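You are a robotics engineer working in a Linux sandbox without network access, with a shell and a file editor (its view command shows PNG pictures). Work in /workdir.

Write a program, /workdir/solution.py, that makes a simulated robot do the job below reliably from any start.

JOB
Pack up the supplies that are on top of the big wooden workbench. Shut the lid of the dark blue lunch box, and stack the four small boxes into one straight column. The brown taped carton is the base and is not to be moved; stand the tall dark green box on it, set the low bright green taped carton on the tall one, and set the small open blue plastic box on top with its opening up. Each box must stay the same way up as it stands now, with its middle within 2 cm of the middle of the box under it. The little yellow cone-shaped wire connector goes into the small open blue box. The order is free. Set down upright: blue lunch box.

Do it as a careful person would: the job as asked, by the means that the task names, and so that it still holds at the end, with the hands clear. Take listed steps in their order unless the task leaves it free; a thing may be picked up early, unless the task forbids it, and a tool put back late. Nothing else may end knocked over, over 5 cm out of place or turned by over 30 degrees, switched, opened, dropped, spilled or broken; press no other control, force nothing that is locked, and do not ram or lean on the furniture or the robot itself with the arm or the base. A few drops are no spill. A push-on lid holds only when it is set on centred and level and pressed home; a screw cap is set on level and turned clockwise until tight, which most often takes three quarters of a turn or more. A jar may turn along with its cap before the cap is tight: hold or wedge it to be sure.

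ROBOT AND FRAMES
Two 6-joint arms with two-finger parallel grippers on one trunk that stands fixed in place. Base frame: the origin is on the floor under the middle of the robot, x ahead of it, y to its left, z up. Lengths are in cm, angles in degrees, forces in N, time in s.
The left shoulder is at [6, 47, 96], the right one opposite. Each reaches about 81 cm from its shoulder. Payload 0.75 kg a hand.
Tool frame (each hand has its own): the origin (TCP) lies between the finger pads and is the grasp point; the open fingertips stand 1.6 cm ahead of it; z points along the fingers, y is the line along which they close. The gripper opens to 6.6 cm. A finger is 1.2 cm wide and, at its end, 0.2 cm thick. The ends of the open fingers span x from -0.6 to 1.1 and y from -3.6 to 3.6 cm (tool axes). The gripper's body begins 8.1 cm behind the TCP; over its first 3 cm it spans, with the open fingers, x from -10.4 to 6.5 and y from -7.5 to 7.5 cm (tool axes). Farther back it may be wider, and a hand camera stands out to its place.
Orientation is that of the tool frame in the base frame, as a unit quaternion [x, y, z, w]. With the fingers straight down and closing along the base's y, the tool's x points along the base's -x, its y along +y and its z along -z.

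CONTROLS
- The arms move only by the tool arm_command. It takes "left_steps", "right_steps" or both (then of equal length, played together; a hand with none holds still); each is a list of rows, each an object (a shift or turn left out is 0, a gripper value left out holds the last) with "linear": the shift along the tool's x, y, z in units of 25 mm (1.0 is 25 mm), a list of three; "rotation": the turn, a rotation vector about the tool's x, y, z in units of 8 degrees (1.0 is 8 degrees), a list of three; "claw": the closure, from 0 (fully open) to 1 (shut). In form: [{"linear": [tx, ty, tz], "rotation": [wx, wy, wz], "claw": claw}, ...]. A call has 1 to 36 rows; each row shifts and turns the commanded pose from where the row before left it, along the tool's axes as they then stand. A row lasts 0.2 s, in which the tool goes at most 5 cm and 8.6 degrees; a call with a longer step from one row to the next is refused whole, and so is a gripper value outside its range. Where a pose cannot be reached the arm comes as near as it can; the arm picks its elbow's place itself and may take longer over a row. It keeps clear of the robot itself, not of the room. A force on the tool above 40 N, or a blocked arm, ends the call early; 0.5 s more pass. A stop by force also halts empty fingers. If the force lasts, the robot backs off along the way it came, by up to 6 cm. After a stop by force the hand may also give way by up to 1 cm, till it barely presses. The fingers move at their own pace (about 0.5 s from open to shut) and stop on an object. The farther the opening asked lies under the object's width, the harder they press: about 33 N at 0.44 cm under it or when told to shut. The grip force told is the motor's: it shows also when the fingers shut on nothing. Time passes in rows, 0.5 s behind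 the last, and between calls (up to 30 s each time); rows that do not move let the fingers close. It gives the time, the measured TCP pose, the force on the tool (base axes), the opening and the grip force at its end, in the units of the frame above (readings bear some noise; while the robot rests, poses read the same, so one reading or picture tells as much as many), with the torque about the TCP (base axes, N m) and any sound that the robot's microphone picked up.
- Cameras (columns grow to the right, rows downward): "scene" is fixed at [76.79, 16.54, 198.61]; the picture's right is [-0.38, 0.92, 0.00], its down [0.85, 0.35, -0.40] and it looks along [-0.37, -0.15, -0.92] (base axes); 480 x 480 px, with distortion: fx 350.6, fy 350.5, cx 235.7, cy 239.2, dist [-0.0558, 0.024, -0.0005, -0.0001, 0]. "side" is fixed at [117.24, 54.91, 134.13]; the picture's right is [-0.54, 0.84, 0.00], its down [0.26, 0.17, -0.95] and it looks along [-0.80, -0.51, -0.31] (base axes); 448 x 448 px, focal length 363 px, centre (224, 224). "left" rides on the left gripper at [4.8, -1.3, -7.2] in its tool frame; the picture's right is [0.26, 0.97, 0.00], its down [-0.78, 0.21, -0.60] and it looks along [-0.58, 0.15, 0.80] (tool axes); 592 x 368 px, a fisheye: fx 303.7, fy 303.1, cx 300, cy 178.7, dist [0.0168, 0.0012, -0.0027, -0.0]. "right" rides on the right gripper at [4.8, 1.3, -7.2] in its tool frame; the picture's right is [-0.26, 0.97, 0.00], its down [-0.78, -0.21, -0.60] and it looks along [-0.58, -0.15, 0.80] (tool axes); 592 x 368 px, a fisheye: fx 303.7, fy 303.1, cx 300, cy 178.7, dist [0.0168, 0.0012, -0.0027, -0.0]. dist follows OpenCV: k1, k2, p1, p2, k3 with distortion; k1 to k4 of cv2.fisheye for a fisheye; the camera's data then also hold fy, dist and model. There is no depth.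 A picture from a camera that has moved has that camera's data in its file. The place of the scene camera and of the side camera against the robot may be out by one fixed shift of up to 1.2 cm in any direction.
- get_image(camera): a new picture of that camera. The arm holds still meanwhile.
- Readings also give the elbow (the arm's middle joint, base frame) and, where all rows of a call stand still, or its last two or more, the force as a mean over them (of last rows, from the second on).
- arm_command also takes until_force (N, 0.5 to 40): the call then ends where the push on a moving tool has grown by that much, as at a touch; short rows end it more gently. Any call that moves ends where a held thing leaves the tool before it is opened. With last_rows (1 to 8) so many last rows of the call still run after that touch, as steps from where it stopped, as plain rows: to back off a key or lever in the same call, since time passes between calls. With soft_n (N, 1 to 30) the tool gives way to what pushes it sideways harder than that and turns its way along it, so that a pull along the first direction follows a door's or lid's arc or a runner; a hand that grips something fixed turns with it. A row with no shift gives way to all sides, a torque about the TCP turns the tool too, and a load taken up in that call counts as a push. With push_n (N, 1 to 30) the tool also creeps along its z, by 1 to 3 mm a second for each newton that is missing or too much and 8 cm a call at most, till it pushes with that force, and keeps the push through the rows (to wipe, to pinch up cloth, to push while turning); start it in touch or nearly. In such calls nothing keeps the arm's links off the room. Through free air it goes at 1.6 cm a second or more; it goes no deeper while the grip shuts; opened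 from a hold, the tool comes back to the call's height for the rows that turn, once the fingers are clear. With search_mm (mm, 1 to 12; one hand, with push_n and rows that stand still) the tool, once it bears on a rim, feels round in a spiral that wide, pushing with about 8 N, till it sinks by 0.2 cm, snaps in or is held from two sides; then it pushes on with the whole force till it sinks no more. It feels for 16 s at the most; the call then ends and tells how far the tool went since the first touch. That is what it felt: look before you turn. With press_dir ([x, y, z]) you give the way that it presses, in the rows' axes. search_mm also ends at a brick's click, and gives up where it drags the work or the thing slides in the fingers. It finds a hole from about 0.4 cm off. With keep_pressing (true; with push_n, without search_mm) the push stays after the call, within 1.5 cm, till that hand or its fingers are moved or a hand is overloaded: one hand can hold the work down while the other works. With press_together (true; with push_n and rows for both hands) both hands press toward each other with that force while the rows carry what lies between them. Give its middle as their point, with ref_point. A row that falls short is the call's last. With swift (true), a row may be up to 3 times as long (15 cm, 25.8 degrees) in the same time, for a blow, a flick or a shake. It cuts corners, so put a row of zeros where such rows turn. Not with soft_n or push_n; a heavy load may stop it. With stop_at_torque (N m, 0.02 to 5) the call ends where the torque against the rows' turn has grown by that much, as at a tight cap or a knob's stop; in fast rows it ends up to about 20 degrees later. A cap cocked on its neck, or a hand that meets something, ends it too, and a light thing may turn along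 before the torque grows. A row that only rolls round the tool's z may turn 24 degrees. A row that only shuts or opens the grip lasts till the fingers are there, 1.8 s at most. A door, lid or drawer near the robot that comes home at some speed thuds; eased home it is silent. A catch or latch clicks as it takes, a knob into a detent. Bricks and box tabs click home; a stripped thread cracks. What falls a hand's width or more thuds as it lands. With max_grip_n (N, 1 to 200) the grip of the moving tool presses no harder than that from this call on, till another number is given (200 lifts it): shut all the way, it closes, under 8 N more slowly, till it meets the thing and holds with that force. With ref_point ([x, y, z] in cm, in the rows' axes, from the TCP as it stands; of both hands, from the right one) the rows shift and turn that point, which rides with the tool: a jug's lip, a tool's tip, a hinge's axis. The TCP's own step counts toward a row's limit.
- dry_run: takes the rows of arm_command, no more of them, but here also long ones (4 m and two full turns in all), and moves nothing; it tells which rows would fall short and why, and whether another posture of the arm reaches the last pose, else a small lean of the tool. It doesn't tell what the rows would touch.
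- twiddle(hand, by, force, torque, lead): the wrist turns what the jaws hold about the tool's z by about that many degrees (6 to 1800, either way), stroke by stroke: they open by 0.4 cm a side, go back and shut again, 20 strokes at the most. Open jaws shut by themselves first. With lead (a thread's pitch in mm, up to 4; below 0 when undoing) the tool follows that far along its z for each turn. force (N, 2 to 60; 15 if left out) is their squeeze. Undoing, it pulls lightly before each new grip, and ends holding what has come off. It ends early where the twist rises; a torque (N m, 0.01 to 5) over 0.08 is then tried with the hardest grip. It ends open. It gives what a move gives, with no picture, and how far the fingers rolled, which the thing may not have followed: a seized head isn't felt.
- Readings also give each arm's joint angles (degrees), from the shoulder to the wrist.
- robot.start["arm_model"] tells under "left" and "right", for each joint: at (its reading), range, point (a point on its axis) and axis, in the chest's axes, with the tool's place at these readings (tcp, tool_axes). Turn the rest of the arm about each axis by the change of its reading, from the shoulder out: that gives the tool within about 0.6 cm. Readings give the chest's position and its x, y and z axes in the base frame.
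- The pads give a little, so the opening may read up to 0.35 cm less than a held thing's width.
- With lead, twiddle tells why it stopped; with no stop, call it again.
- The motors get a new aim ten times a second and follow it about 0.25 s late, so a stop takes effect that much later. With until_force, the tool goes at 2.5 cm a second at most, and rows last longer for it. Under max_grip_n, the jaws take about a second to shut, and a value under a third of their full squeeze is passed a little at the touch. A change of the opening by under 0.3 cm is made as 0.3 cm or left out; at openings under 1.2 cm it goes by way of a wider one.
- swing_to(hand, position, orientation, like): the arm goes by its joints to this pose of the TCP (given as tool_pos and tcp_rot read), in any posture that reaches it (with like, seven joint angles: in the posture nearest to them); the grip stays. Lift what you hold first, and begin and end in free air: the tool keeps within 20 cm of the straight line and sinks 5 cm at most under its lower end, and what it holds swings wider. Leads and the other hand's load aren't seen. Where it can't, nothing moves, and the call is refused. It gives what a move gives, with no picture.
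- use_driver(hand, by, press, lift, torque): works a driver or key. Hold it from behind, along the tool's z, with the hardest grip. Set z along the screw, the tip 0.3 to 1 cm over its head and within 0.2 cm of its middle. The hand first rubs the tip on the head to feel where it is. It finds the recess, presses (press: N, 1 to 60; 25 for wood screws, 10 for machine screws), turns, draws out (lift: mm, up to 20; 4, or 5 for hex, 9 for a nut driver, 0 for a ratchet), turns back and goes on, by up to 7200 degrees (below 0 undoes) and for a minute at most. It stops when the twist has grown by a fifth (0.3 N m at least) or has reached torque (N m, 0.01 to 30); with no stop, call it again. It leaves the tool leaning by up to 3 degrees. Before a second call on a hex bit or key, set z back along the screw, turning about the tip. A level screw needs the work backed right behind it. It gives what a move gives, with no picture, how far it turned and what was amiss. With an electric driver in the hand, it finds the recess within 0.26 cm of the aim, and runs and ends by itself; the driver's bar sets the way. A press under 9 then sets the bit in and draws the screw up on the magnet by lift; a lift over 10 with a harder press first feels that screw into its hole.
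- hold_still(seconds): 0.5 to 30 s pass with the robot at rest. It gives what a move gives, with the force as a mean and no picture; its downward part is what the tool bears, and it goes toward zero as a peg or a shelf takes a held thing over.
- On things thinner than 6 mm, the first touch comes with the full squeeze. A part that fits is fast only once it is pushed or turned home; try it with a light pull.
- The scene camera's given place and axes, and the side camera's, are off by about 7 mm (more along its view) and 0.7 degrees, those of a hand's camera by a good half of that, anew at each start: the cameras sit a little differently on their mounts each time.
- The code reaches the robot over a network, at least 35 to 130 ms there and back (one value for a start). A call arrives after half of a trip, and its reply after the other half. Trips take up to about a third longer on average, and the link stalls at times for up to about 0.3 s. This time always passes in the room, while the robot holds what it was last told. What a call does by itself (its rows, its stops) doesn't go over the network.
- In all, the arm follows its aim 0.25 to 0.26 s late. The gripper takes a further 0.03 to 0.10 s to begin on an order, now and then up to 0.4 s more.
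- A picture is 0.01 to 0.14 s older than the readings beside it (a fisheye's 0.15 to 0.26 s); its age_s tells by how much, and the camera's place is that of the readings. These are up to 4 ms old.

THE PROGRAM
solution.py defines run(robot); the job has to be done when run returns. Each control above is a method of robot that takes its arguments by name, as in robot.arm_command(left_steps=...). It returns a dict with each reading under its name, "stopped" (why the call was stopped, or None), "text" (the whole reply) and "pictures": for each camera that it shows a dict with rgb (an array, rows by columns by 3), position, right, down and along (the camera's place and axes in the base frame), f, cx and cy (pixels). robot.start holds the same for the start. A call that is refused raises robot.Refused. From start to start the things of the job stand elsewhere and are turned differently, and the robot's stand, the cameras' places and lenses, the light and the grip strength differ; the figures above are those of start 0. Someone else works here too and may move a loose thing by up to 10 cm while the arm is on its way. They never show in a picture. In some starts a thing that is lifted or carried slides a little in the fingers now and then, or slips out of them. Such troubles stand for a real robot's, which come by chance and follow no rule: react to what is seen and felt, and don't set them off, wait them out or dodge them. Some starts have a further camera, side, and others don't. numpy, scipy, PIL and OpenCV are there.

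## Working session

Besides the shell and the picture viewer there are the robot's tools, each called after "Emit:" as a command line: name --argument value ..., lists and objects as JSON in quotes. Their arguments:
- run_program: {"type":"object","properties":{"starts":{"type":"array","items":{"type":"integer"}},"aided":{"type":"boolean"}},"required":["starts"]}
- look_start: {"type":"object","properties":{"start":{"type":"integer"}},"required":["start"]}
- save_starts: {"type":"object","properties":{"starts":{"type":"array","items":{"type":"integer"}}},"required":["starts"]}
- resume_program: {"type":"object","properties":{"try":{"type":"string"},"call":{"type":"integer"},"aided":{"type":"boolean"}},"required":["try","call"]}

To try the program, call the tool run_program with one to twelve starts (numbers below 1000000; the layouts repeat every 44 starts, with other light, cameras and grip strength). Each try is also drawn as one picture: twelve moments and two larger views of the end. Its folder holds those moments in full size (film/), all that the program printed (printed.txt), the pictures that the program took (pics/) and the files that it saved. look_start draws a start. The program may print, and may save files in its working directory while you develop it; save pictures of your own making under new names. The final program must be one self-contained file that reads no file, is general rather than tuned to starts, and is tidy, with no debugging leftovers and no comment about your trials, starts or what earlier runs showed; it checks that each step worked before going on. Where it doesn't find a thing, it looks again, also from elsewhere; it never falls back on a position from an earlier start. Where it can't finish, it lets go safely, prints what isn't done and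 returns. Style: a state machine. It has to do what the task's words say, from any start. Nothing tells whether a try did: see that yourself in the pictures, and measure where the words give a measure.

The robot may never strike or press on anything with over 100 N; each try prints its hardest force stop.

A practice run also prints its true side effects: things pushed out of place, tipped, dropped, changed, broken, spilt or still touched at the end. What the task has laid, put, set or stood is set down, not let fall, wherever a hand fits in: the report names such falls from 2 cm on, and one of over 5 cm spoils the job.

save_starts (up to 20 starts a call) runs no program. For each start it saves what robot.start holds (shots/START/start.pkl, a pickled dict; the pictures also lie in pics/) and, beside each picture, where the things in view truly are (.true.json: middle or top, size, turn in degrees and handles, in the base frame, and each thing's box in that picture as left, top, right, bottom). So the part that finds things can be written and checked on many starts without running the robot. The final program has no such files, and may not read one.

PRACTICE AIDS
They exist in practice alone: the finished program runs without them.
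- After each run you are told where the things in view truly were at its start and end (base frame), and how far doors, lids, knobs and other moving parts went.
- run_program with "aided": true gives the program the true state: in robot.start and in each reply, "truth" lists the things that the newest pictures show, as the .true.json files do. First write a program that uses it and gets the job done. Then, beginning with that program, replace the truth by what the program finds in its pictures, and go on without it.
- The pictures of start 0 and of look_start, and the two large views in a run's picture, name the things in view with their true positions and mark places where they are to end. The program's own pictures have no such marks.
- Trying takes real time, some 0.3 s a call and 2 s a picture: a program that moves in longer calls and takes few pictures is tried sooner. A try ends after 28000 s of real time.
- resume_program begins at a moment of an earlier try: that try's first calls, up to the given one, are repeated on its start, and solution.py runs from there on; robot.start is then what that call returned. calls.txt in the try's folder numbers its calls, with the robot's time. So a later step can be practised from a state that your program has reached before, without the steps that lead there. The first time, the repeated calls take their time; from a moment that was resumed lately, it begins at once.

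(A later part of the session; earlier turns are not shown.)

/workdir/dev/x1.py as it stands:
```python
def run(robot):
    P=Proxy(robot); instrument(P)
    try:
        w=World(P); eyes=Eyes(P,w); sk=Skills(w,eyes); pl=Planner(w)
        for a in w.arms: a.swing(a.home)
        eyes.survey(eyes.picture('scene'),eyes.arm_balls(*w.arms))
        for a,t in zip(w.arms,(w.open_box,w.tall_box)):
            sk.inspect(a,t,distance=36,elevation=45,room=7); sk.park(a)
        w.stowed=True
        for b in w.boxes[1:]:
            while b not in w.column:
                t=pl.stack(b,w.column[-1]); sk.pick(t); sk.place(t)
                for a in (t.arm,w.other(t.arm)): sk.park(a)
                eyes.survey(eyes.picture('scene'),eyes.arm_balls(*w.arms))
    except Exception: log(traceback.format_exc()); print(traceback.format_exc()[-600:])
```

```bash
cd /workdir/dev; wc -l parts/*.py dbg.py x1.py x2.py; cat mk.sh; cat parts/10_head.py parts/15_paint.py parts/20_shapes.py
```

```text
  110 parts/10_head.py
   14 parts/15_paint.py
  147 parts/20_shapes.py
  279 parts/30_view.py
  243 parts/40_arm.py
   72 parts/50_world.py
  110 parts/55_eyes.py
  192 parts/60_plan.py
  108 parts/65_route.py
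  108 parts/70_skills.py
   70 dbg.py
   15 x1.py
   30 x2.py
 1498 total
#!/bin/bash
# mk.sh [experiment]  -> solution.py with debug tail
cd /workdir/dev; if [ -n "$1" ]; then cat parts/[1-8]*.py dbg.py $1 > ../solution.py; else cat parts/*.py dbg.py dbg_run.py > ../solution.py; fi; python3 -m py_compile ../solution.py && wc -l ../solution.py
"""Shut the lunch box, put the wire connector into the open box and stack the four boxes.

The scene camera gives the layout. A hand's own camera lines its fingers up with what it grips,
and the other hand's camera watches each box on to the column. Boxes that the stacking arm
cannot reach are passed to it by way of the bench.

Lengths are in cm, angles in degrees, forces in N. A pose is a 4 x 4 matrix in the base frame.
"""
import copy
import itertools
from dataclasses import dataclass
from enum import Enum, IntEnum, auto

import cv2
import numpy as np
from scipy.linalg import block_diag
from scipy.spatial.transform import Rotation

BENCH = 90.0
WORK_AREA = ((40.0, 82.0), (-64.0, 66.0))
CLUTTER_X = 77.0
X, Y, Z = np.eye(3)
RANDOM = np.random.default_rng(0)


class Trouble(Exception):
    """A step did not work out."""


class Stopped(Trouble):
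    """The robot ended a move early."""


# ---------------------------------------------------------------------------------- geometry

def turn(axis, degrees):
    """Rotation matrices about axis 0, 1 or 2."""
    angle = np.radians(np.asarray(degrees, float))
    i, j = (axis + 1) % 3, (axis + 2) % 3
    matrix = np.zeros(angle.shape + (3, 3))
    matrix[..., axis, axis] = 1
    matrix[..., i, i] = matrix[..., j, j] = np.cos(angle)
    matrix[..., j, i], matrix[..., i, j] = np.sin(angle), -np.sin(angle)
    return matrix


def pose_of(position=(0, 0, 0), axes=np.eye(3)):
    position = np.asarray(position, float)
    pose = np.zeros(np.broadcast_shapes(position.shape[:-1], axes.shape[:-2]) + (4, 4))
    pose[..., :3, :3], pose[..., :3, 3], pose[..., 3, 3] = axes, position, 1
    return pose


def inverse(pose):
    axes = np.swapaxes(pose[..., :3, :3], -1, -2)
    return pose_of(-(axes @ pose[..., :3, 3:])[..., 0], axes)


def carry(pose, points):
    """Points given in a pose's frame, in the frame around it."""
    return points @ np.swapaxes(pose[..., :3, :3], -1, -2) + pose[..., None, :3, 3]


def shifted(pose, shift):
    return pose_of(shift) @ pose


def twist(values, pivot):
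    """The motion by a shift and a rotation vector (six values) about a pivot."""
    axes = Rotation.from_rotvec(values[..., 3:].reshape(-1, 3), degrees=True).as_matrix()
    axes = axes.reshape(values.shape[:-1] + (3, 3))
    return pose_of(values[..., :3] + pivot - axes @ pivot, axes)


def between(start, end):
    """The shift and the rotation vector, in base axes, from one pose to another."""
    turned = Rotation.from_matrix(end[:3, :3] @ start[:3, :3].T).as_rotvec(degrees=True)
    return np.r_[end[:3, 3] - start[:3, 3], turned]


def wrap(angle, period=360):
    return (angle + period / 2) % period - period / 2


def heading(vector):
    return np.degrees(np.arctan2(vector[..., 1], vector[..., 0]))


def lean(pose):
    return np.degrees(np.arccos(np.clip(pose[..., 2, 2], -1, 1)))


def norm(vectors):
    return np.sqrt((np.asarray(vectors) ** 2).sum(-1))


def grid(*ranges):
    return np.stack(np.meshgrid(*ranges, indexing="ij"), -1).reshape(-1, len(ranges))


def cells(length, spacing):
    """The middles of equal cells that fill a length centred on zero."""
    count = max(1, round(length / spacing))
    return (np.arange(count) + 0.5) * length / count - length / 2


def ramp(values, zero, one):
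    return np.clip((values - zero) / (one - zero), 0, 1)


class Paint(IntEnum):
    BLUE = 0
    NAVY = 1
    GREEN = 2
    DARK = 3
    YELLOW = 4
    BROWN = 5
    TAPE = 6
    GREEN_SIDE = 7
    BROWN_SIDE = 8
    DARK_SIDE = 9
    FINGER = 10


# ------------------------------------------------------------------------------------ shapes

@dataclass
class Edge:
    """A straight edge, where two faces meet or where two paints meet on one face."""
    middle: np.ndarray
    half: np.ndarray
    faces: tuple
    paint: Paint
    inward: np.ndarray
    radius: float = 0.0
    crease_shift: np.ndarray = 0.0


class Shape:
    """What a camera sees of a thing: small coloured patches of its surface, and its edges."""

    def __init__(self, size):
        self.size = np.array(size, float)
        self.points, self.normals = np.zeros((0, 3)), np.zeros((0, 3))
        self.areas, self.paints = np.zeros(0), np.zeros(0, int)
        self.edges = []

    def add_patches(self, points, normals, area, paints):
        count = len(points)
        self.points = np.r_[self.points, points]
        self.normals = np.r_[self.normals, np.broadcast_to(normals, (count, 3))]
        self.areas = np.r_[self.areas, np.broadcast_to(area, count)]
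        self.paints = np.r_[self.paints, np.broadcast_to(paints, count)]

    def add_block(self, size, paint_at, spacing, pose=np.eye(4)):
        """The six faces of a block; paint_at(points, normal) tells their colours."""
        size = np.array(size, float)
        for axis, side in itertools.product(range(3), (-1, 1)):
            ranges = [cells(length, spacing) for length in size]
            ranges[axis] = [side * size[axis] / 2]
            points, normal = grid(*ranges), side * np.eye(3)[axis]
            self.add_patches(carry(pose, points), pose[:3, :3] @ normal,
                             size.prod() / size[axis] / len(points), paint_at(points, normal))

    def add_prism(self, ring, height, paint, spacing, pose, taper=1.0):
        """A solid on a convex ring of floor points; its top is the ring shrunk to `taper`."""
        low, high = carry(pose, ring), carry(pose, ring * taper + Z * height)
        axis, foot, head = pose[:3, 2], low.mean(0), high.mean(0)
        sides = np.cross(np.roll(low, -1, 0) - low, high - low)
        normals = sides / norm(sides)[:, None]
        for i, j in zip(range(-1, len(ring) - 1), range(len(ring))):
            length = norm(low[j] - low[i])
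            for near, far, normal in (((low[i], low[j]), (high[i], high[j]), normals[i]),
                                      ((low[i], low[j]), (foot, foot), -axis),
                                      ((high[i], high[j]), (head, head), axis)):
                depth = norm(np.cross(far[0] - near[0], near[1] - near[0])) / norm(near[1] - near[0])
                u, v = grid(cells(1, spacing / length) + 0.5, cells(1, spacing / depth) + 0.5).T[..., None]
                points = (1 - v) * (near[0] + u * (near[1] - near[0])) + v * (far[0] + u * (far[1] - far[0]))
                widths = (1 - v[:, 0]) * norm(near[1] - near[0]) + v[:, 0] * norm(far[1] - far[0])
                self.add_patches(points, normal, widths * depth / len(points), paint)
            for a, b, other, radius in ((low[i], low[j], -axis, 0), (high[i], high[j], axis, 0),
                                        (low[j], high[j], normals[j], 1e-6)):
                self.edges.append(Edge((a + b) / 2, (b - a) / 2, (normals[i], other), paint,
                                       -normals[i] - other, radius))

    def add_outline(self, paint, corner=0.0, wall=0.0):
        """The twelve edges; upright ones may be rounded, and an open top has walls."""
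        for axis, a, b in itertools.product(range(3), (-1, 1), (-1, 1)):
            along, first, second = np.roll(np.eye(3), -axis, 0) * [[1], [a], [b]]
            outward = first + second
            self.edges.append(Edge(outward * self.size / 2, along * (self.size / 2 - corner),
                                   (first, second), paint, -outward, corner * (axis == 2),
                                   -wall * (outward - Z) * (outward[2] > 0)))


def plain_box(size, paint, side_paint, corner, wall=0.0):
    shape = Shape(size)
    shape.add_block(size, lambda points, normal: paint if normal[2] else side_paint, 0.7)
    shape.add_outline(side_paint, corner, wall)
    return shape


def taped_carton(size, paint, labelled, tape_width, tape_drop):
    """Tape runs along the top and down both ends; either long side may bear the label."""
    length, _, height = size

    def paint_at(points, normal):
        taped = (np.abs(points[:, 1]) < tape_width / 2) & (points[:, 2] > height / 2 - tape_drop)
        return np.where(taped, Paint.TAPE, labelled if normal[1] else paint)

    shape = Shape(size)
    shape.add_block(size, paint_at, 0.55)
    shape.add_outline(paint)
    for side in (-1, 1):
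        across = side * Y * tape_width / 2
        shape.edges.append(Edge(across + Z * height / 2, X * length / 2, (Z,), paint, side * Y))
        for end in (-X, X):
            middle = end * length / 2 + across + Z * (height - tape_drop) / 2
            shape.edges.append(Edge(middle, Z * tape_drop / 2, (end,), paint, side * Y))
        middle = side * X * length / 2 + Z * (height / 2 - tape_drop)
        shape.edges.append(Edge(middle, Y * tape_width / 2, (side * X,), paint, -Z))
    return shape



def rounded(length, width, radius, steps):
    """The ring of floor points of a rectangle with round corners, anticlockwise."""
    return np.array([turn(2, 90 * corner + angle) @ X * radius
                     + np.sign(turn(2, 90 * corner + 45) @ X) * [length / 2 - radius, width / 2 - radius, 0]
                     for corner in range(4) for angle in cells(90, 90 / steps) + 45])


def winged_cone():
    shape = Shape((2.4, 1.5, 2.4))
    shape.add_prism(rounded(1.5, 1.5, 0.75, 3), 2.4, Paint.YELLOW, 0.2, pose_of(-1.2 * Z), 0.55)
    for side in (-1, 1):
        shape.add_block((0.52, 0.2, 1.0), lambda points, normal: Paint.YELLOW, 0.2,
                        pose_of((side * 0.94, 0, -0.45)))
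    return shape


def fingertips(opening):
    """The outline of the fingers' ends as the hand's own camera sees it, in the tool frame."""
    shape = Shape((2.6, opening, 2.8))
    for side in (-1, 1):
        corners = (np.array([(1.39, 1.31, -1.2), (0.81, 0.16, 1.6), (0.81, 0, 1.6), (-0.17, 0, 1.6),
                             (-1.18, 0.28, -1.2)]) + Y * opening / 2) * [1, side, 1]
        shape.add_patches(corners.mean(0)[None], X - Z, 1.0, Paint.FINGER)
        for a, b in corners[[(0, 1), (2, 3), (3, 4)], :]:
            shape.edges.append(Edge((a + b) / 2, (b - a) / 2, (X - Z,), Paint.FINGER,
                                    corners.mean(0) - (a + b) / 2))
    return shape


LUNCH_BOX_SIZE = np.array([13.8, 21.0, 4.3])
LID_THICKNESS = 2.7
HINGE = np.array([-7.1, 0.0, 2.25])


def lid_pose(angle):
    """The lid's frame in the lunch box's: its origin is the middle of the lid's underside."""
    return pose_of(HINGE, turn(1, -angle)) @ pose_of(-HINGE * X)


def lunch_box(angle):
    shape = Shape(LUNCH_BOX_SIZE)
    ring = rounded(*LUNCH_BOX_SIZE[:2], 2.2, 2)
    shape.add_prism(ring, LUNCH_BOX_SIZE[2], Paint.NAVY, 1.2, pose_of(-LUNCH_BOX_SIZE * Z / 2))
    shape.add_prism(ring, LID_THICKNESS, Paint.NAVY, 1.2, lid_pose(angle), 0.94)
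    return shape
```

```bash
cd /workdir/dev; cat parts/30_view.py
```

```text
# ------------------------------------------------------------------------------------ seeing

WOOD_TINT = np.array([0.12, -0.25])


def camera_pose(picture):
    axes = Rotation.from_matrix(np.transpose([picture[key] for key in ("right", "down", "along")]))
    return pose_of(picture["position"], axes.as_matrix())


class View:
    """One picture, with its camera and how well each pixel matches each paint."""

    def __init__(self, picture):
        self.pose = camera_pose(picture)
        self.focal = np.array([picture["f"], picture.get("fy", picture["f"])])
        self.centre = np.array([picture["cx"], picture["cy"]])
        self.fisheye = picture.get("model") == "fisheye"
        self.distortion = np.array(picture.get("dist", np.zeros(5)), float)
        self.rgb = np.asarray(picture["rgb"], np.float32)
        self.opponent = cv2.GaussianBlur(self.rgb, (0, 0), 0.6) @ np.float32(
            [[0.33, 2.0, 0.0], [0.34, -2.0, 1.3], [0.33, 0.0, -1.3]])
        self.matches = self.match_paints()
        self.open = np.ones(self.rgb.shape[:2], np.float32)

    def match_paints(self):
        """Colours are taken as log ratios, with the bare wood in the picture as the reference."""
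        logs = np.log(cv2.GaussianBlur(self.rgb, (0, 0), 1.0 if self.fisheye else 0.6) + 4)
        red, blue, light = logs[..., 0] - logs[..., 1], logs[..., 2] - logs[..., 1], logs[..., 1]
        tint, level = WOOD_TINT, 5.0
        for reach in (0.09, 0.05, 0.04):
            wood = (np.abs(red - tint[0]) < reach) & (np.abs(blue - tint[1]) < reach + 0.02)
            wood &= light > 4.6
            if wood.mean() > 0.03:
                tint, level = np.median([red[wood], blue[wood]], axis=1), np.median(light[wood])
        red, blue, light = red + WOOD_TINT[0] - tint[0], blue + WOOD_TINT[1] - tint[1], light - level
        grey = ramp(np.hypot(red - 0.03, blue + 0.04), 0.15, 0.09)
        match = np.zeros((len(Paint),) + red.shape, np.float32)
        match[Paint.BLUE] = (ramp(red, -0.08, -0.2) * ramp(blue, -0.02, 0.1)
                             * ramp(red + 0.8 * blue, 0.04, -0.04))
        match[Paint.NAVY] = (ramp(blue, 0.08, 0.2) * ramp(red, 0.0, -0.05)
                             * ramp(red + 0.8 * blue, -0.04, 0.04))
        match[Paint.GREEN] = ramp(red, 0.0, -0.14) * ramp(blue, -0.1, -0.18)
        match[Paint.DARK] = (ramp(light, -0.15, -0.45) * ramp(red, 0.03, -0.06) * ramp(red, -0.3, -0.2)
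                             * ramp(blue, 0.12, 0.04) * ramp(blue, -0.26, -0.18))
        match[Paint.YELLOW] = ramp(blue, -0.48, -0.62) * ramp(red, 0.32, 0.24) * ramp(red, -0.05, 0.03)
        match[Paint.BROWN] = (ramp(red, 0.12, 0.18) * ramp(red, 0.36, 0.3)
                              * ramp(blue, -0.2, -0.28) * ramp(blue, -0.56, -0.46))
        match[Paint.TAPE] = np.maximum(
            ramp(blue - red * 0.5, -0.42, -0.52) * ramp(red, 0.02, 0.1) * ramp(red, 0.32, 0.26),
            0.5 * ramp(light, 0.15, 0.3))
        match[Paint.GREEN_SIDE] = np.maximum(match[Paint.GREEN], 0.7 * grey)
        match[Paint.BROWN_SIDE] = np.maximum(match[Paint.BROWN], 0.7 * grey)
        match[Paint.DARK_SIDE] = np.maximum(
            match[Paint.DARK], 0.55 * ramp(light, -0.3, -0.55) * ramp(blue, 0.12, 0.04))
        match[Paint.FINGER] = ramp(self.opponent[..., 0], 95, 70)
        return match

    def pixels(self, points):
        """Where points given in the camera's frame show."""
        k = self.distortion
        if self.fisheye:
            radius = norm(points[..., :2])[..., None] + 1e-9
            angle = np.arctan2(radius, points[..., 2:])
            square = angle * angle
            bent = angle * (1 + square * (k[0] + square * (k[1] + square * (k[2] + square * k[3]))))
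            flat = points[..., :2] * np.where(angle < 1.6, bent, angle) / radius
        else:
            flat = points[..., :2] / np.maximum(points[..., 2:], 1e-3)
            square = (flat * flat).sum(-1, keepdims=True)
            skew = k[[3, 2]] * square + 2 * flat * (flat @ k[[3, 2]])[..., None]
            flat = flat * (1 + square * (k[0] + square * (k[1] + square * k[4]))) + skew
        return flat * self.focal + self.centre

    @staticmethod
    def sample(image, pixels):
        """The image's values at rows of pixels; zero outside it."""
        pixels = np.clip(pixels, -9, 9999).astype(np.float32)
        return cv2.remap(image, pixels[..., 0], pixels[..., 1], cv2.INTER_LINEAR)

    def cover(self, shape, relative, chosen):
        """Per pose of the shape in the camera's frame: the area of its patches that matches
        their paint, and the area of them that shows at all (both in pixels)."""
        points = carry(relative, shape.points[chosen])
        normals = shape.normals[chosen] @ np.swapaxes(relative[..., :3, :3], -1, -2)
        facing = np.maximum(-(normals * points).sum(-1), 0) / norm(points) ** 3
        pixels = self.pixels(points)
        areas = facing * shape.areas[chosen] * self.focal.prod() * self.sample(self.open, pixels)
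        matching = np.zeros(len(relative))
        for paint in np.unique(shape.paints[chosen]):
            mine = shape.paints[chosen] == paint
            matching += (self.sample(self.matches[paint], pixels[:, mine]) * areas[:, mine]).sum(-1)
        return matching, areas.sum(-1)


def hidden_behind(eye, points, blocks, balls):
    """Which points are hidden from the eye by blocks (pose, size) or balls (x, y, z, radius)."""
    hidden = np.zeros(len(points), bool)
    for pose, size in blocks:
        origin = carry(inverse(pose), eye[None])
        rays = carry(inverse(pose), points) - origin + 1e-9
        ends = (np.multiply.outer([-0.5, 0.5], size)[:, None] - origin) / rays
        enter, leave = ends.min(0).max(-1), ends.max(0).min(-1)
        hidden |= (enter < leave) & (leave > 0) & (enter < 0.995)
    if len(balls):
        rays, middles = points - eye, balls[:, :3] - eye
        nearest = np.clip(rays @ middles.T / norm(rays)[:, None] ** 2, 0, 1)
        hidden |= (norm(nearest[..., None] * rays[:, None] - middles) < balls[:, 3]).any(-1)
    return hidden


class Fit:
    """The pose of a shape that best explains a view.

    Both the shape and the camera may be off from where they are thought to be. `doubt` holds the
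    standard deviations of the shape's shift and turn; `camera_doubt` is the square root of the
    covariance of the camera's shift and turn about `pivot`.
    """

    def __init__(self, view, shape, guess, doubt, camera_doubt=np.zeros((6, 0)), pivot=np.zeros(3),
                 blocks=(), balls=()):
        self.view, self.shape, self.guess, self.pivot = view, shape, guess, pivot
        self.camera_guess, self.blocks, self.balls = view.pose, blocks, balls
        self.doubt = block_diag(np.diag(doubt)[:, np.array(doubt) > 0], camera_doubt)
        self.state = np.zeros(self.doubt.shape[1])
        self.covariance = np.eye(len(self.state))
        self.fill = self.shown = self.outline = 0.0

    def poses(self, states):
        """The shape's and the camera's poses for states counted in standard deviations."""
        values = states @ self.doubt.T
        return (twist(values[..., :6], self.guess[:3, 3]) @ self.guess,
                twist(values[..., 6:], self.pivot) @ self.camera_guess)

    def relative(self, states):
        pose, camera = self.poses(states)
        return inverse(camera) @ pose

    @property
    def pose(self):
        return self.poses(self.state)[0]

    @property
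    def camera(self):
        return self.poses(self.state)[1]

    def unhidden(self, points):
        pose, camera = self.poses(self.state)
        return ~hidden_behind(camera[:3, 3], carry(pose, points), self.blocks, self.balls)

    def patches_in_sight(self, most):
        eye = inverse(self.relative(self.state))[:3, 3]
        rays = eye - self.shape.points
        facing = (rays * self.shape.normals).sum(-1) > -0.15 * norm(rays)
        chosen = np.flatnonzero(facing & self.unhidden(self.shape.points))
        return np.sort(RANDOM.permutation(chosen)[:most])

    def search(self, rounds=12, tries=300):
        """Random search for the pose whose patches cover the most matching colour."""
        spread = np.eye(len(self.state)) * 1.3
        for step in range(rounds):
            chosen = self.patches_in_sight(400 if step < rounds - 3 else 1000)
            if len(chosen) < 10:
                break
            states = self.state + RANDOM.normal(size=(tries * (1 if step else 4), len(spread))) @ spread
            matching, area = self.view.cover(self.shape, self.relative(states), chosen)
            score = (2 * matching - area) / (area.max() + 1) - 0.002 * (states ** 2).sum(-1)
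            best = states[np.argsort(score)[-tries // 10:]]
            offsets = best - self.state
            spread = np.linalg.cholesky(0.7 * offsets.T @ offsets / len(best) * (0.6 if step else 0.4)
                                        + 0.35 * spread.T @ spread).T
            self.state = best[-tries // 20:].mean(0)
        return self.judge()

    def judge(self):
        """fill: how much of what shows has the right colour; shown: how much of the shape shows."""
        relative = self.relative(self.state)
        points = carry(relative, self.shape.points)
        facing = np.maximum(-(self.shape.normals @ relative[:3, :3].T * points).sum(-1), 0)
        whole = (facing / norm(points) ** 3 * self.shape.areas).sum() * self.view.focal.prod()
        chosen = self.patches_in_sight(None)
        self.fill = self.shown = 0.0
        if len(chosen):
            matching, area = self.view.cover(self.shape, relative[None], chosen)
            self.fill, self.shown = matching[0] / (area[0] + 1), area[0] / (whole + 1)
        return self

    def edge_samples(self):
        """Points on the edges in sight, their directions, a point on the painted side of each,
        the paint, and whether it is a crease between two faces in sight."""
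        eye = inverse(self.relative(self.state))[:3, 3]
        rows = []
        for index, edge in enumerate(self.shape.edges):
            middle, along = edge.middle, edge.half / norm(edge.half)
            ray = (eye - middle) / norm(eye - middle)
            seen = [ray @ face for face in edge.faces]
            crease = len(seen) == 2 and min(seen) > 0.04
            if max(seen) < 0.04 or (crease and edge.radius):
                continue
            if crease:
                middle = middle + edge.crease_shift
            elif edge.radius:
                aside = np.cross(along, ray) / norm(np.cross(along, ray))
                middle = middle + edge.radius * (edge.inward - aside * np.sign(aside @ edge.inward))
            count = int(np.clip(norm(edge.half) * self.view.focal[0] / norm(eye - middle) / 1.5, 3, 30))
            for point in middle + np.outer(cells(1.85, 1.85 / count), edge.half):
                rows.append((point, along, edge.inward, edge.paint, crease, index))
        if not rows:
            return None
        columns = [np.array(column) for column in zip(*rows)]
        pixels = self.view.pixels(carry(self.relative(self.state), columns[0]))
        keep = self.unhidden(columns[0]) & (self.view.sample(self.view.open, pixels[None])[0] > 0.99)
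        return [column[keep] for column in columns] if keep.sum() > 8 else None

    def find_edges(self, samples, reach):
        """Across each sample: the outward normal, where the picture's edge lies, and its weight."""
        points, along, inside, paints, creases = samples[:5]
        view, relative = self.view, self.relative(self.state)
        here, ahead, within = (view.pixels(carry(relative, points + step * 0.05))
                               for step in (0, along, inside))
        tangent = (ahead - here) / (norm(ahead - here)[:, None] + 1e-9)
        normal = tangent[:, ::-1] * [1, -1]
        normal *= np.where(((within - here) * normal).sum(-1) > 0, -1, 1)[:, None]
        offsets = np.arange(-reach, reach + 0.1, 0.5)
        line = here[:, None] + offsets[:, None] * normal[:, None]
        normals, tangents = normal[:, None], tangent[:, None]
        step = sum(view.sample(view.opponent, line + normals + side * tangents)
                   - view.sample(view.opponent, line - normals + side * tangents)
                   for side in (-1.5, 0, 1.5)) / 3
        strength = norm(step)
        painted = np.zeros_like(strength)
        for paint in np.unique(paints):
            mine = paints == paint
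            inner, outer = (view.sample(view.matches[paint], (line + side * normals)[mine])
                            for side in (-2, 2.5))
            painted[mine] = np.where(creases[mine, None], (inner + outer) / 3, inner * (1 - 0.6 * outer))
        clear = np.minimum(*(view.sample(view.open, line + side * normals) for side in (-2, 2))) > 0.99
        peak = (strength >= np.roll(strength, 1, 1)) & (strength >= np.roll(strength, -1, 1))
        worth = strength / (strength + 12) * ramp(strength, 3, 7) * (0.1 + painted) * peak * clear
        worth[:, [0, -1]] = 0
        best = np.clip((worth * np.exp(-(offsets / reach) ** 2)).argmax(1), 1, len(offsets) - 2)
        before, top, after = (strength[np.arange(len(best)), best + i] for i in (-1, 0, 1))
        fine = np.clip(0.25 * (after - before) / (2 * top - before - after + 1e-6), -0.5, 0.5)
        found = here + (offsets[best] + fine)[:, None] * normal
        return normal, found, worth[np.arange(len(best)), best]

    def polish(self, reaches=(8, 6, 4, 3, 2, 2)):
        """Gauss-Newton steps that lay the shape's edges on the picture's."""
        size = len(self.state)
        for reach in reaches:
            samples = self.edge_samples()
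            if samples is None:
                self.outline = 0.0
                break
            normal, found, worth = self.find_edges(samples, reach)
            for _ in range(3):
                states = self.state + np.r_[np.zeros((1, size)), 0.01 * np.eye(size)]
                misses = ((self.view.pixels(carry(self.relative(states), samples[0])) - found)
                          * normal).sum(-1)
                slopes, miss = (misses[1:] - misses[0]) / 0.01, misses[0]
                weights = worth / (1 + (miss / (0.3 * reach)) ** 2) ** 2
                self.covariance = np.linalg.inv((slopes * weights) @ slopes.T + np.eye(size))
                self.state = self.state - self.covariance @ (slopes @ (weights * miss) + self.state)
            outer = ~samples[4]
            self.outline = ((np.abs(miss) < 1.2) & (worth > 0.12))[outer].sum() / max(outer.sum(), 1)
            self.marks = found, worth, miss, samples
        return self.judge()

    def solve(self):
        """The best of a few searches."""
        fits = []
        for reach in (8, 14, 11, 18):
            fit = copy.copy(self).search()
            fits.append(fit.polish((reach, reach, 8, 6, 4, 3, 2, 2)))
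            if fit.outline > 0.85 and fit.fill > 0.6:
                break
        return max(fits, key=lambda fit: fit.outline * (1 + fit.fill))
```

```bash
cd /workdir/dev; cat parts/40_arm.py parts/50_world.py
```

```text
# -------------------------------------------------------------------------------------- arms

UPPER_ARM, FOREARM, HAND, ELBOW_BEND = 30.594, 30.0, 20.0, 11.31
JOINT_LIMITS = np.array([[-130, -90, 26, -168, -100, -168], [130, 66, 166, 168, 122, 168]])
WIDE_OPEN = 6.6


def links(joints):
    """The elbow, the wrist and the tool's pose, counted from the shoulder."""
    q = np.moveaxis(joints, -1, 0)
    swing = turn(2, q[0])
    elbow = (swing @ turn(1, q[1] + ELBOW_BEND))[..., 2] * UPPER_ARM
    forearm = swing @ turn(1, q[1] + q[2])
    wrist = elbow + forearm[..., 2] * FOREARM
    axes = forearm @ turn(2, q[3]) @ turn(1, q[4]) @ turn(2, q[5])
    return elbow, wrist, pose_of(wrist + axes[..., 2] * HAND, axes)


def joints_for(tool):
    """The inverse of links, with the forearm rolled by under 90 degrees; NaN out of reach."""
    wrist = tool[..., :3, 3] - tool[..., :3, 2] * HAND
    span = np.where(norm(wrist) < UPPER_ARM + FOREARM, np.maximum(norm(wrist), 1), np.nan)
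    slope = np.degrees(np.arctan2(norm(wrist[..., :2]), wrist[..., 2]))
    upper, lower = (np.degrees(np.arccos(np.clip((a * a + span * span - b * b) / (2 * a * span), -1, 1)))
                    for a, b in ((UPPER_ARM, FOREARM), (FOREARM, UPPER_ARM)))
    rest = np.swapaxes(turn(2, heading(wrist)) @ turn(1, slope + lower), -1, -2) @ tool[..., :3, :3]
    way = np.where(rest[..., 0, 2] < 0, -1, 1)[..., None]
    return np.stack([heading(wrist), slope - upper - ELBOW_BEND, upper + lower + ELBOW_BEND,
                     heading(way * rest[..., :, 2]), way[..., 0] * lean(rest),
                     heading(way * rest[..., 2, :] * [-1, 1, 1])], -1)


def flipped(joints):
    """The other posture of the wrist for the same pose."""
    return wrap(joints * [1, 1, 1, 1, -1, 1] + [0, 0, 0, 180, 0, 180])


def allowed(joints):
    return ((joints > JOINT_LIMITS[0]) & (joints < JOINT_LIMITS[1])).all(-1)


def jacobian(joints):
    """The tool's shift and turn for a degree of each joint."""
    tools = links(joints + np.r_[np.zeros((1, 6)), 0.01 * np.eye(6)])[2]
    return np.transpose([between(tools[0], tool) for tool in tools[1:]]) / 0.01


def joints_near(joints, tool, stiffness):
    """Joints near the given ones that put the TCP at the tool's place, turned nearly like it."""
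    weights = np.array([30, 30, 30, 1, 1, 1])
    moved = joints.copy()
    for _ in range(3):
        slopes = np.r_[jacobian(moved) * weights[:, None], stiffness * np.eye(6)]
        misses = np.r_[between(links(moved)[2], tool) * weights, stiffness * (joints - moved)]
        moved = moved + np.clip(np.linalg.lstsq(slopes, misses, rcond=None)[0], -10, 10)
    return moved


def hand_balls(opening):
    """The hand's outline in the tool frame, as balls (x, y, z, radius); the fingers come first."""
    fingers = [(0.3 - 0.07 * min(depth, 3) + across * (0.5 + 0.29 * depth),
                side * (opening / 2 + 0.16 + 0.41 * depth), 1.6 - depth, 0)
               for depth in (0, 1.5, 3, 4.5, 6, 7.5) for across in (-1, 1) for side in (-1, 1)]
    rail = [(0, y, -10, 2.6) for y in np.linspace(-5.5, 5.5, 5)]
    cameras = [(4.7, y, -8.2, 1.8) for y in (-1.5, 1.5)] + [(-9, 0, -12, 3.5)]
    return np.array(fingers + rail + cameras + [(4, 0, -11, 2.6), (-1, 0, -14, 3.5), (0, 0, -19, 4.5)])


def carry_balls(pose, balls):
    middles = carry(pose, balls[:, :3])
    return np.concatenate([middles, np.broadcast_to(balls[:, 3:], middles.shape[:-1] + (1,))], -1)


class Arm:
    """One arm: where its hand truly is, and how to make its soft joints go where they should.

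    The true pose is that of the joints as read plus `error` (six joint offsets and a shift),
    which is learnt from the hand's camera.
    """

    ERROR_AT_START = np.diag([0.6, 0.6, 0.8, 2.5, 2.0, 2.5, 2.0, 2.0, 0.7]) ** 2
    ERROR_PER_MOVE = np.diag([0.2, 0.2, 0.3, 0.8, 0.8, 0.8, 0.3, 0.3, 0.3]) ** 2

    def __init__(self, robot, side):
        self.robot, self.side = robot, side
        self.outward = 1 if side == "left" else -1
        self.shoulder = np.array([6.0, 47.0 * self.outward, 96.0])
        self.signs = np.where([1, 0, 0, 1, 0, 1], -self.outward, 1)
        self.home = np.array([10.0 * self.outward, -25, 85, 0, 100, 0])
        self.error, self.error_doubt = np.zeros(9), self.ERROR_AT_START
        self.extra_lag = np.zeros((2, 6))
        self.load = self.grip = None
        self.read(robot.start)
        self.aim = self.joints_at_look = self.joints
        self.mount = self.given_mount = inverse(self.pose) @ camera_pose(robot.start["pictures"][side])

    def read(self, reply):
        axes = Rotation.from_quat(reply[f"{self.side}_tcp_rot"]).as_matrix()
        self.joints = np.delete(reply[f"{self.side}_joint angles"], 2) * self.signs
        self.read_pose(pose_of(reply[f"{self.side}_tool_pos"], axes))
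        self.opening = reply[f"{self.side}_gripper_width"]

    def read_pose(self, pose):
        self.joints = joints_near(self.joints, shifted(pose, -self.shoulder), 0.5)

    @property
    def origin(self):
        return self.shoulder + self.error[6:]

    @property
    def pose(self):
        return self.pose_at(self.joints)

    def pose_at(self, joints):
        return shifted(links(joints + self.error[:6])[2], self.origin)

    def joints_at(self, poses):
        return joints_for(shifted(poses, -self.origin)) - self.error[:6]

    def balls_at(self, joints, opening=None):
        """The hand and the forearm in the base frame."""
        elbow, wrist, tool = links(joints + self.error[:6])
        hand = carry_balls(tool, hand_balls(self.opening if opening is None else opening))
        forearm = elbow[..., None, :] + np.linspace(0, 0.85, 6)[:, None] * (wrist - elbow)[..., None, :]
        forearm = np.concatenate([forearm, np.full(forearm.shape[:-1] + (1,), 4.0)], -1)
        return np.concatenate([hand, forearm], -2) + np.r_[self.origin, 0]

    def blocks(self):
        """Blocks around the whole arm, for the other one to keep clear of."""
        elbow, wrist, _ = links(self.joints)
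        q = self.joints
        return [(pose_of(self.origin + elbow / 2, turn(2, q[0]) @ turn(1, q[1])), np.array([16, 9, 38])),
                (pose_of(self.origin + (elbow + wrist) / 2, turn(2, q[0]) @ turn(1, q[1] + q[2])),
                 np.array([9, 9, 38])),
                (self.pose @ pose_of((-2.5, 0, -15.5)), np.array([20, 16, 16])),
                (self.pose @ pose_of((0, 0, -3)), np.array([6, self.opening + 6, 9]))]

    def camera_doubt(self):
        """How far off the hand's pose may be (see Fit), after the way gone since the last look."""
        travel = np.abs(self.joints - self.joints_at_look).max()
        self.error_doubt = self.error_doubt + self.ERROR_PER_MOVE * np.clip(travel / 30, 0.2, 1.5)
        self.joints_at_look = self.joints
        return np.linalg.cholesky(self.error_slopes() @ self.error_doubt @ self.error_slopes().T)

    def error_slopes(self):
        return np.c_[jacobian(self.joints + self.error[:6]), np.eye(6, 3)]

    def correct(self, pose, covariance):
        """Take in a better estimate of the hand's pose."""
        slopes = self.error_slopes()
        before = slopes @ self.error_doubt @ slopes.T
        gain = self.error_doubt @ slopes.T @ np.linalg.inv(before)
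        for _ in range(3):
            self.error = self.error + gain @ between(self.pose, pose)
        self.error_doubt = self.error_doubt - 0.9 * gain @ (before - covariance) @ gain.T

    def lag(self, joints, ways):
        """How far weight and friction keep each joint from its aim after a move that way."""
        lever = np.sin(np.radians([joints[1] + ELBOW_BEND, joints[1] + joints[2]])) @ [1, 0.6]
        sag = np.array([-0.05, 0.3 + 1.05 * lever, 0.33, 0, 0, 0])
        friction = np.array([0.24, 0.6 + 0.5 * abs(lever), 0.53, 0.35, 0.35, 0.3])
        return sag - ways * friction + np.where(ways > 0, *self.extra_lag)

    def aims_along(self, path):
        """What to command so that the joints follow the path, and the way each one goes last."""
        lag, ways, aims = self.joints - self.aim, np.zeros(6), [self.aim]
        for before, after in zip(path[:-1], path[1:]):
            moving = np.abs(after - before) > 0.02
            ways = np.where(moving, np.sign(after - before), ways)
            lag = np.where(moving, self.lag(after, ways), lag)
            aims += [before - lag, after - lag] if len(aims) == 1 else [after - lag]
        return np.array(aims), ways

    @staticmethod
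    def rows_along(aims, pace):
        """Rows of at most `pace` cm each that start and end gently."""
        tools = links(aims)[2]
        steps = np.max([norm(np.diff(tools[:, :3, 3], axis=0)) / pace,
                        norm(np.diff(aims, axis=0)) / min(1.5 * pace + 1, 5.5),
                        np.abs(np.diff(aims[:, 1:], axis=0).sum(-1)) / 6], axis=0)
        done = np.r_[0, np.cumsum(steps + 1e-6)]
        count = int(np.ceil(done[-1])) + 2
        speeds = np.minimum(1, 0.45 * np.minimum(np.arange(count, 0, -1), np.arange(count) + 1))
        marks = np.r_[0, np.cumsum(speeds)] * done[-1] / speeds.sum()
        tools = links(np.transpose([np.interp(marks, done, column) for column in aims.T]))[2]
        moves = [between(np.eye(4), move) for move in inverse(tools[:-1]) @ tools[1:]]
        return [{"linear": (move[:3] / 2.5).tolist(), "rotation": (move[3:] / 8).tolist()}
                for move in moves]

    def send(self, rows, **options):
        reply = self.robot.arm_command(**{f"{self.side}_steps": rows}, **options)
        self.read(reply)
        if reply["stopped"]:
            self.aim = self.joints
        return reply

    def follow(self, path, pace, touching=False):
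        """Go along a path of joints."""
        aims, ways = self.aims_along(path)
        rows = self.rows_along(aims, pace) + [{"linear": [0, 0, 0]}]
        self.aim = aims[-1]
        for first in range(0, len(rows), 36):
            stopped = self.send(rows[first:first + 36])["stopped"]
            if stopped:
                raise Stopped(f"the {self.side} arm was stopped: {stopped}")
        surprise = np.clip(self.joints - path[-1], -0.8, 0.8) * (np.abs(path[-1] - path[0]) > 0.6)
        if not touching:
            self.extra_lag += 0.7 * surprise * [ways > 0, ways < 0]

    def line(self, goal, start=None):
        """The joints along the straight way to a pose."""
        path = [self.joints if start is None else start]
        begin = self.pose_at(path[0])
        move = between(begin, goal)
        count = int(max(norm(move[:3]), norm(move[3:]) / 3)) + 1
        for share in np.arange(1, count + 1) / count:
            pose = shifted(twist(move * share, begin[:3, 3]) @ begin, -self.origin)
            path.append(joints_near(path[-1] + self.error[:6], pose, 0.15) - self.error[:6])

    def slide(self, goal, pace=1.5, within=0.3, touching=False):
        """Go straight to a pose, and make up for what the joints fall short of it."""
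        for _ in range(1 if touching else 3):
            path = self.line(goal)
            if not allowed(path[-1]):
                raise Trouble(f"the {self.side} arm cannot reach that far")
            self.follow(path, pace, touching)
            if norm(between(self.pose, goal)[:3]) < within:
                break

    def set_opening(self, opening, **options):
        self.send([{"claw": float(np.clip(1 - opening / WIDE_OPEN, 0, 1))}, {"linear": [0, 0, 0]}], **options)

    def swing(self, joints):
        """Go to these joints by the robot's own way, which also tells where the command stands."""
        tool = shifted(links(joints)[2], self.shoulder)
        self.read(self.robot.swing_to(
            hand=self.side, position=tool[:3, 3].tolist(),
            orientation=Rotation.from_matrix(tool[:3, :3]).as_quat().tolist(),
            like=np.insert(joints * self.signs, 2, 0).tolist()))
        self.aim = joints


# ------------------------------------------------------------------------------------ things

@dataclass(eq=False)
class Thing:
    name: str
    shape: Shape
    paints: list
    squeeze: float = 0.0
    pose: np.ndarray = None

    @property
    def size(self):
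        return self.shape.size

    @property
    def middle(self):
        return self.pose[:3, 3]

    def corners(self, pose=None):
        return carry(self.pose if pose is None else pose, grid(*np.outer(self.size, [-0.5, 0.5])))

    def balls(self):
        """Points all over its surface, in its own frame."""
        points = grid(*[np.linspace(-length, length, int(length / 2.4) + 2) / 2 for length in self.size])
        points = points[(np.abs(points) > self.size / 2 - 0.01).any(-1)]
        return np.c_[points, np.zeros(len(points))]


class World:
    """The arms, and the things of the job where they are believed to be."""

    def __init__(self, robot):
        self.arms = [Arm(robot, side) for side in ("left", "right")]
        self.base = Thing("brown carton", taped_carton((11, 7, 6), Paint.BROWN, Paint.BROWN_SIDE, 2.42, 2.75),
                          [Paint.BROWN, Paint.TAPE])
        self.tall_box = Thing("tall dark green box", plain_box((8.5, 6, 15), Paint.DARK, Paint.DARK_SIDE, 0.2),
                              [Paint.DARK], 25)
        self.low_box = Thing("bright green carton",
                             taped_carton((9, 5, 4), Paint.GREEN, Paint.GREEN_SIDE, 2.45, 1.83), [Paint.GREEN], 20)
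        self.open_box = Thing("open blue box", plain_box((9.5, 5.7, 7), Paint.BLUE, Paint.BLUE, 0.25, 0.27),
                              [Paint.BLUE], 15)
        self.connector = Thing("wire connector", winged_cone(), [Paint.YELLOW], 10)
        self.lunch_box = Thing("lunch box", lunch_box(105), [Paint.NAVY])
        self.boxes = [self.base, self.tall_box, self.low_box, self.open_box]
        self.column = [self.base]
        self.lid_angle = 105
        self.stowed = False

    def other(self, arm):
        return self.arms[arm is self.arms[0]]

    def set_lid(self, angle):
        self.lid_angle, self.lunch_box.shape = angle, lunch_box(angle)

    def standing(self):
        """The things that are neither in a hand nor put away."""
        things = [self.lunch_box] + self.boxes + [self.connector] * (not self.stowed)
        return [thing for thing in things if all(arm.load is not thing for arm in self.arms)]

    def blocks(self, *without):
        things = [thing for thing in self.standing() if thing.pose is not None and thing not in without]
        blocks = [(thing.pose, thing.size) for thing in things]
        if self.lunch_box in things:
            blocks.append((self.lunch_box.pose @ lid_pose(self.lid_angle) @ pose_of(Z * LID_THICKNESS / 2),
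                           np.r_[LUNCH_BOX_SIZE[:2] + [1, 0], LID_THICKNESS]))
        return blocks

    def obstacles(self, *without):
        """The blocks, and one more for whatever lies on the bench behind the things of the job."""
        return self.blocks(*without) + [(pose_of((CLUTTER_X + 20, 0, BENCH)), np.array([40, 200, 14]))]
```

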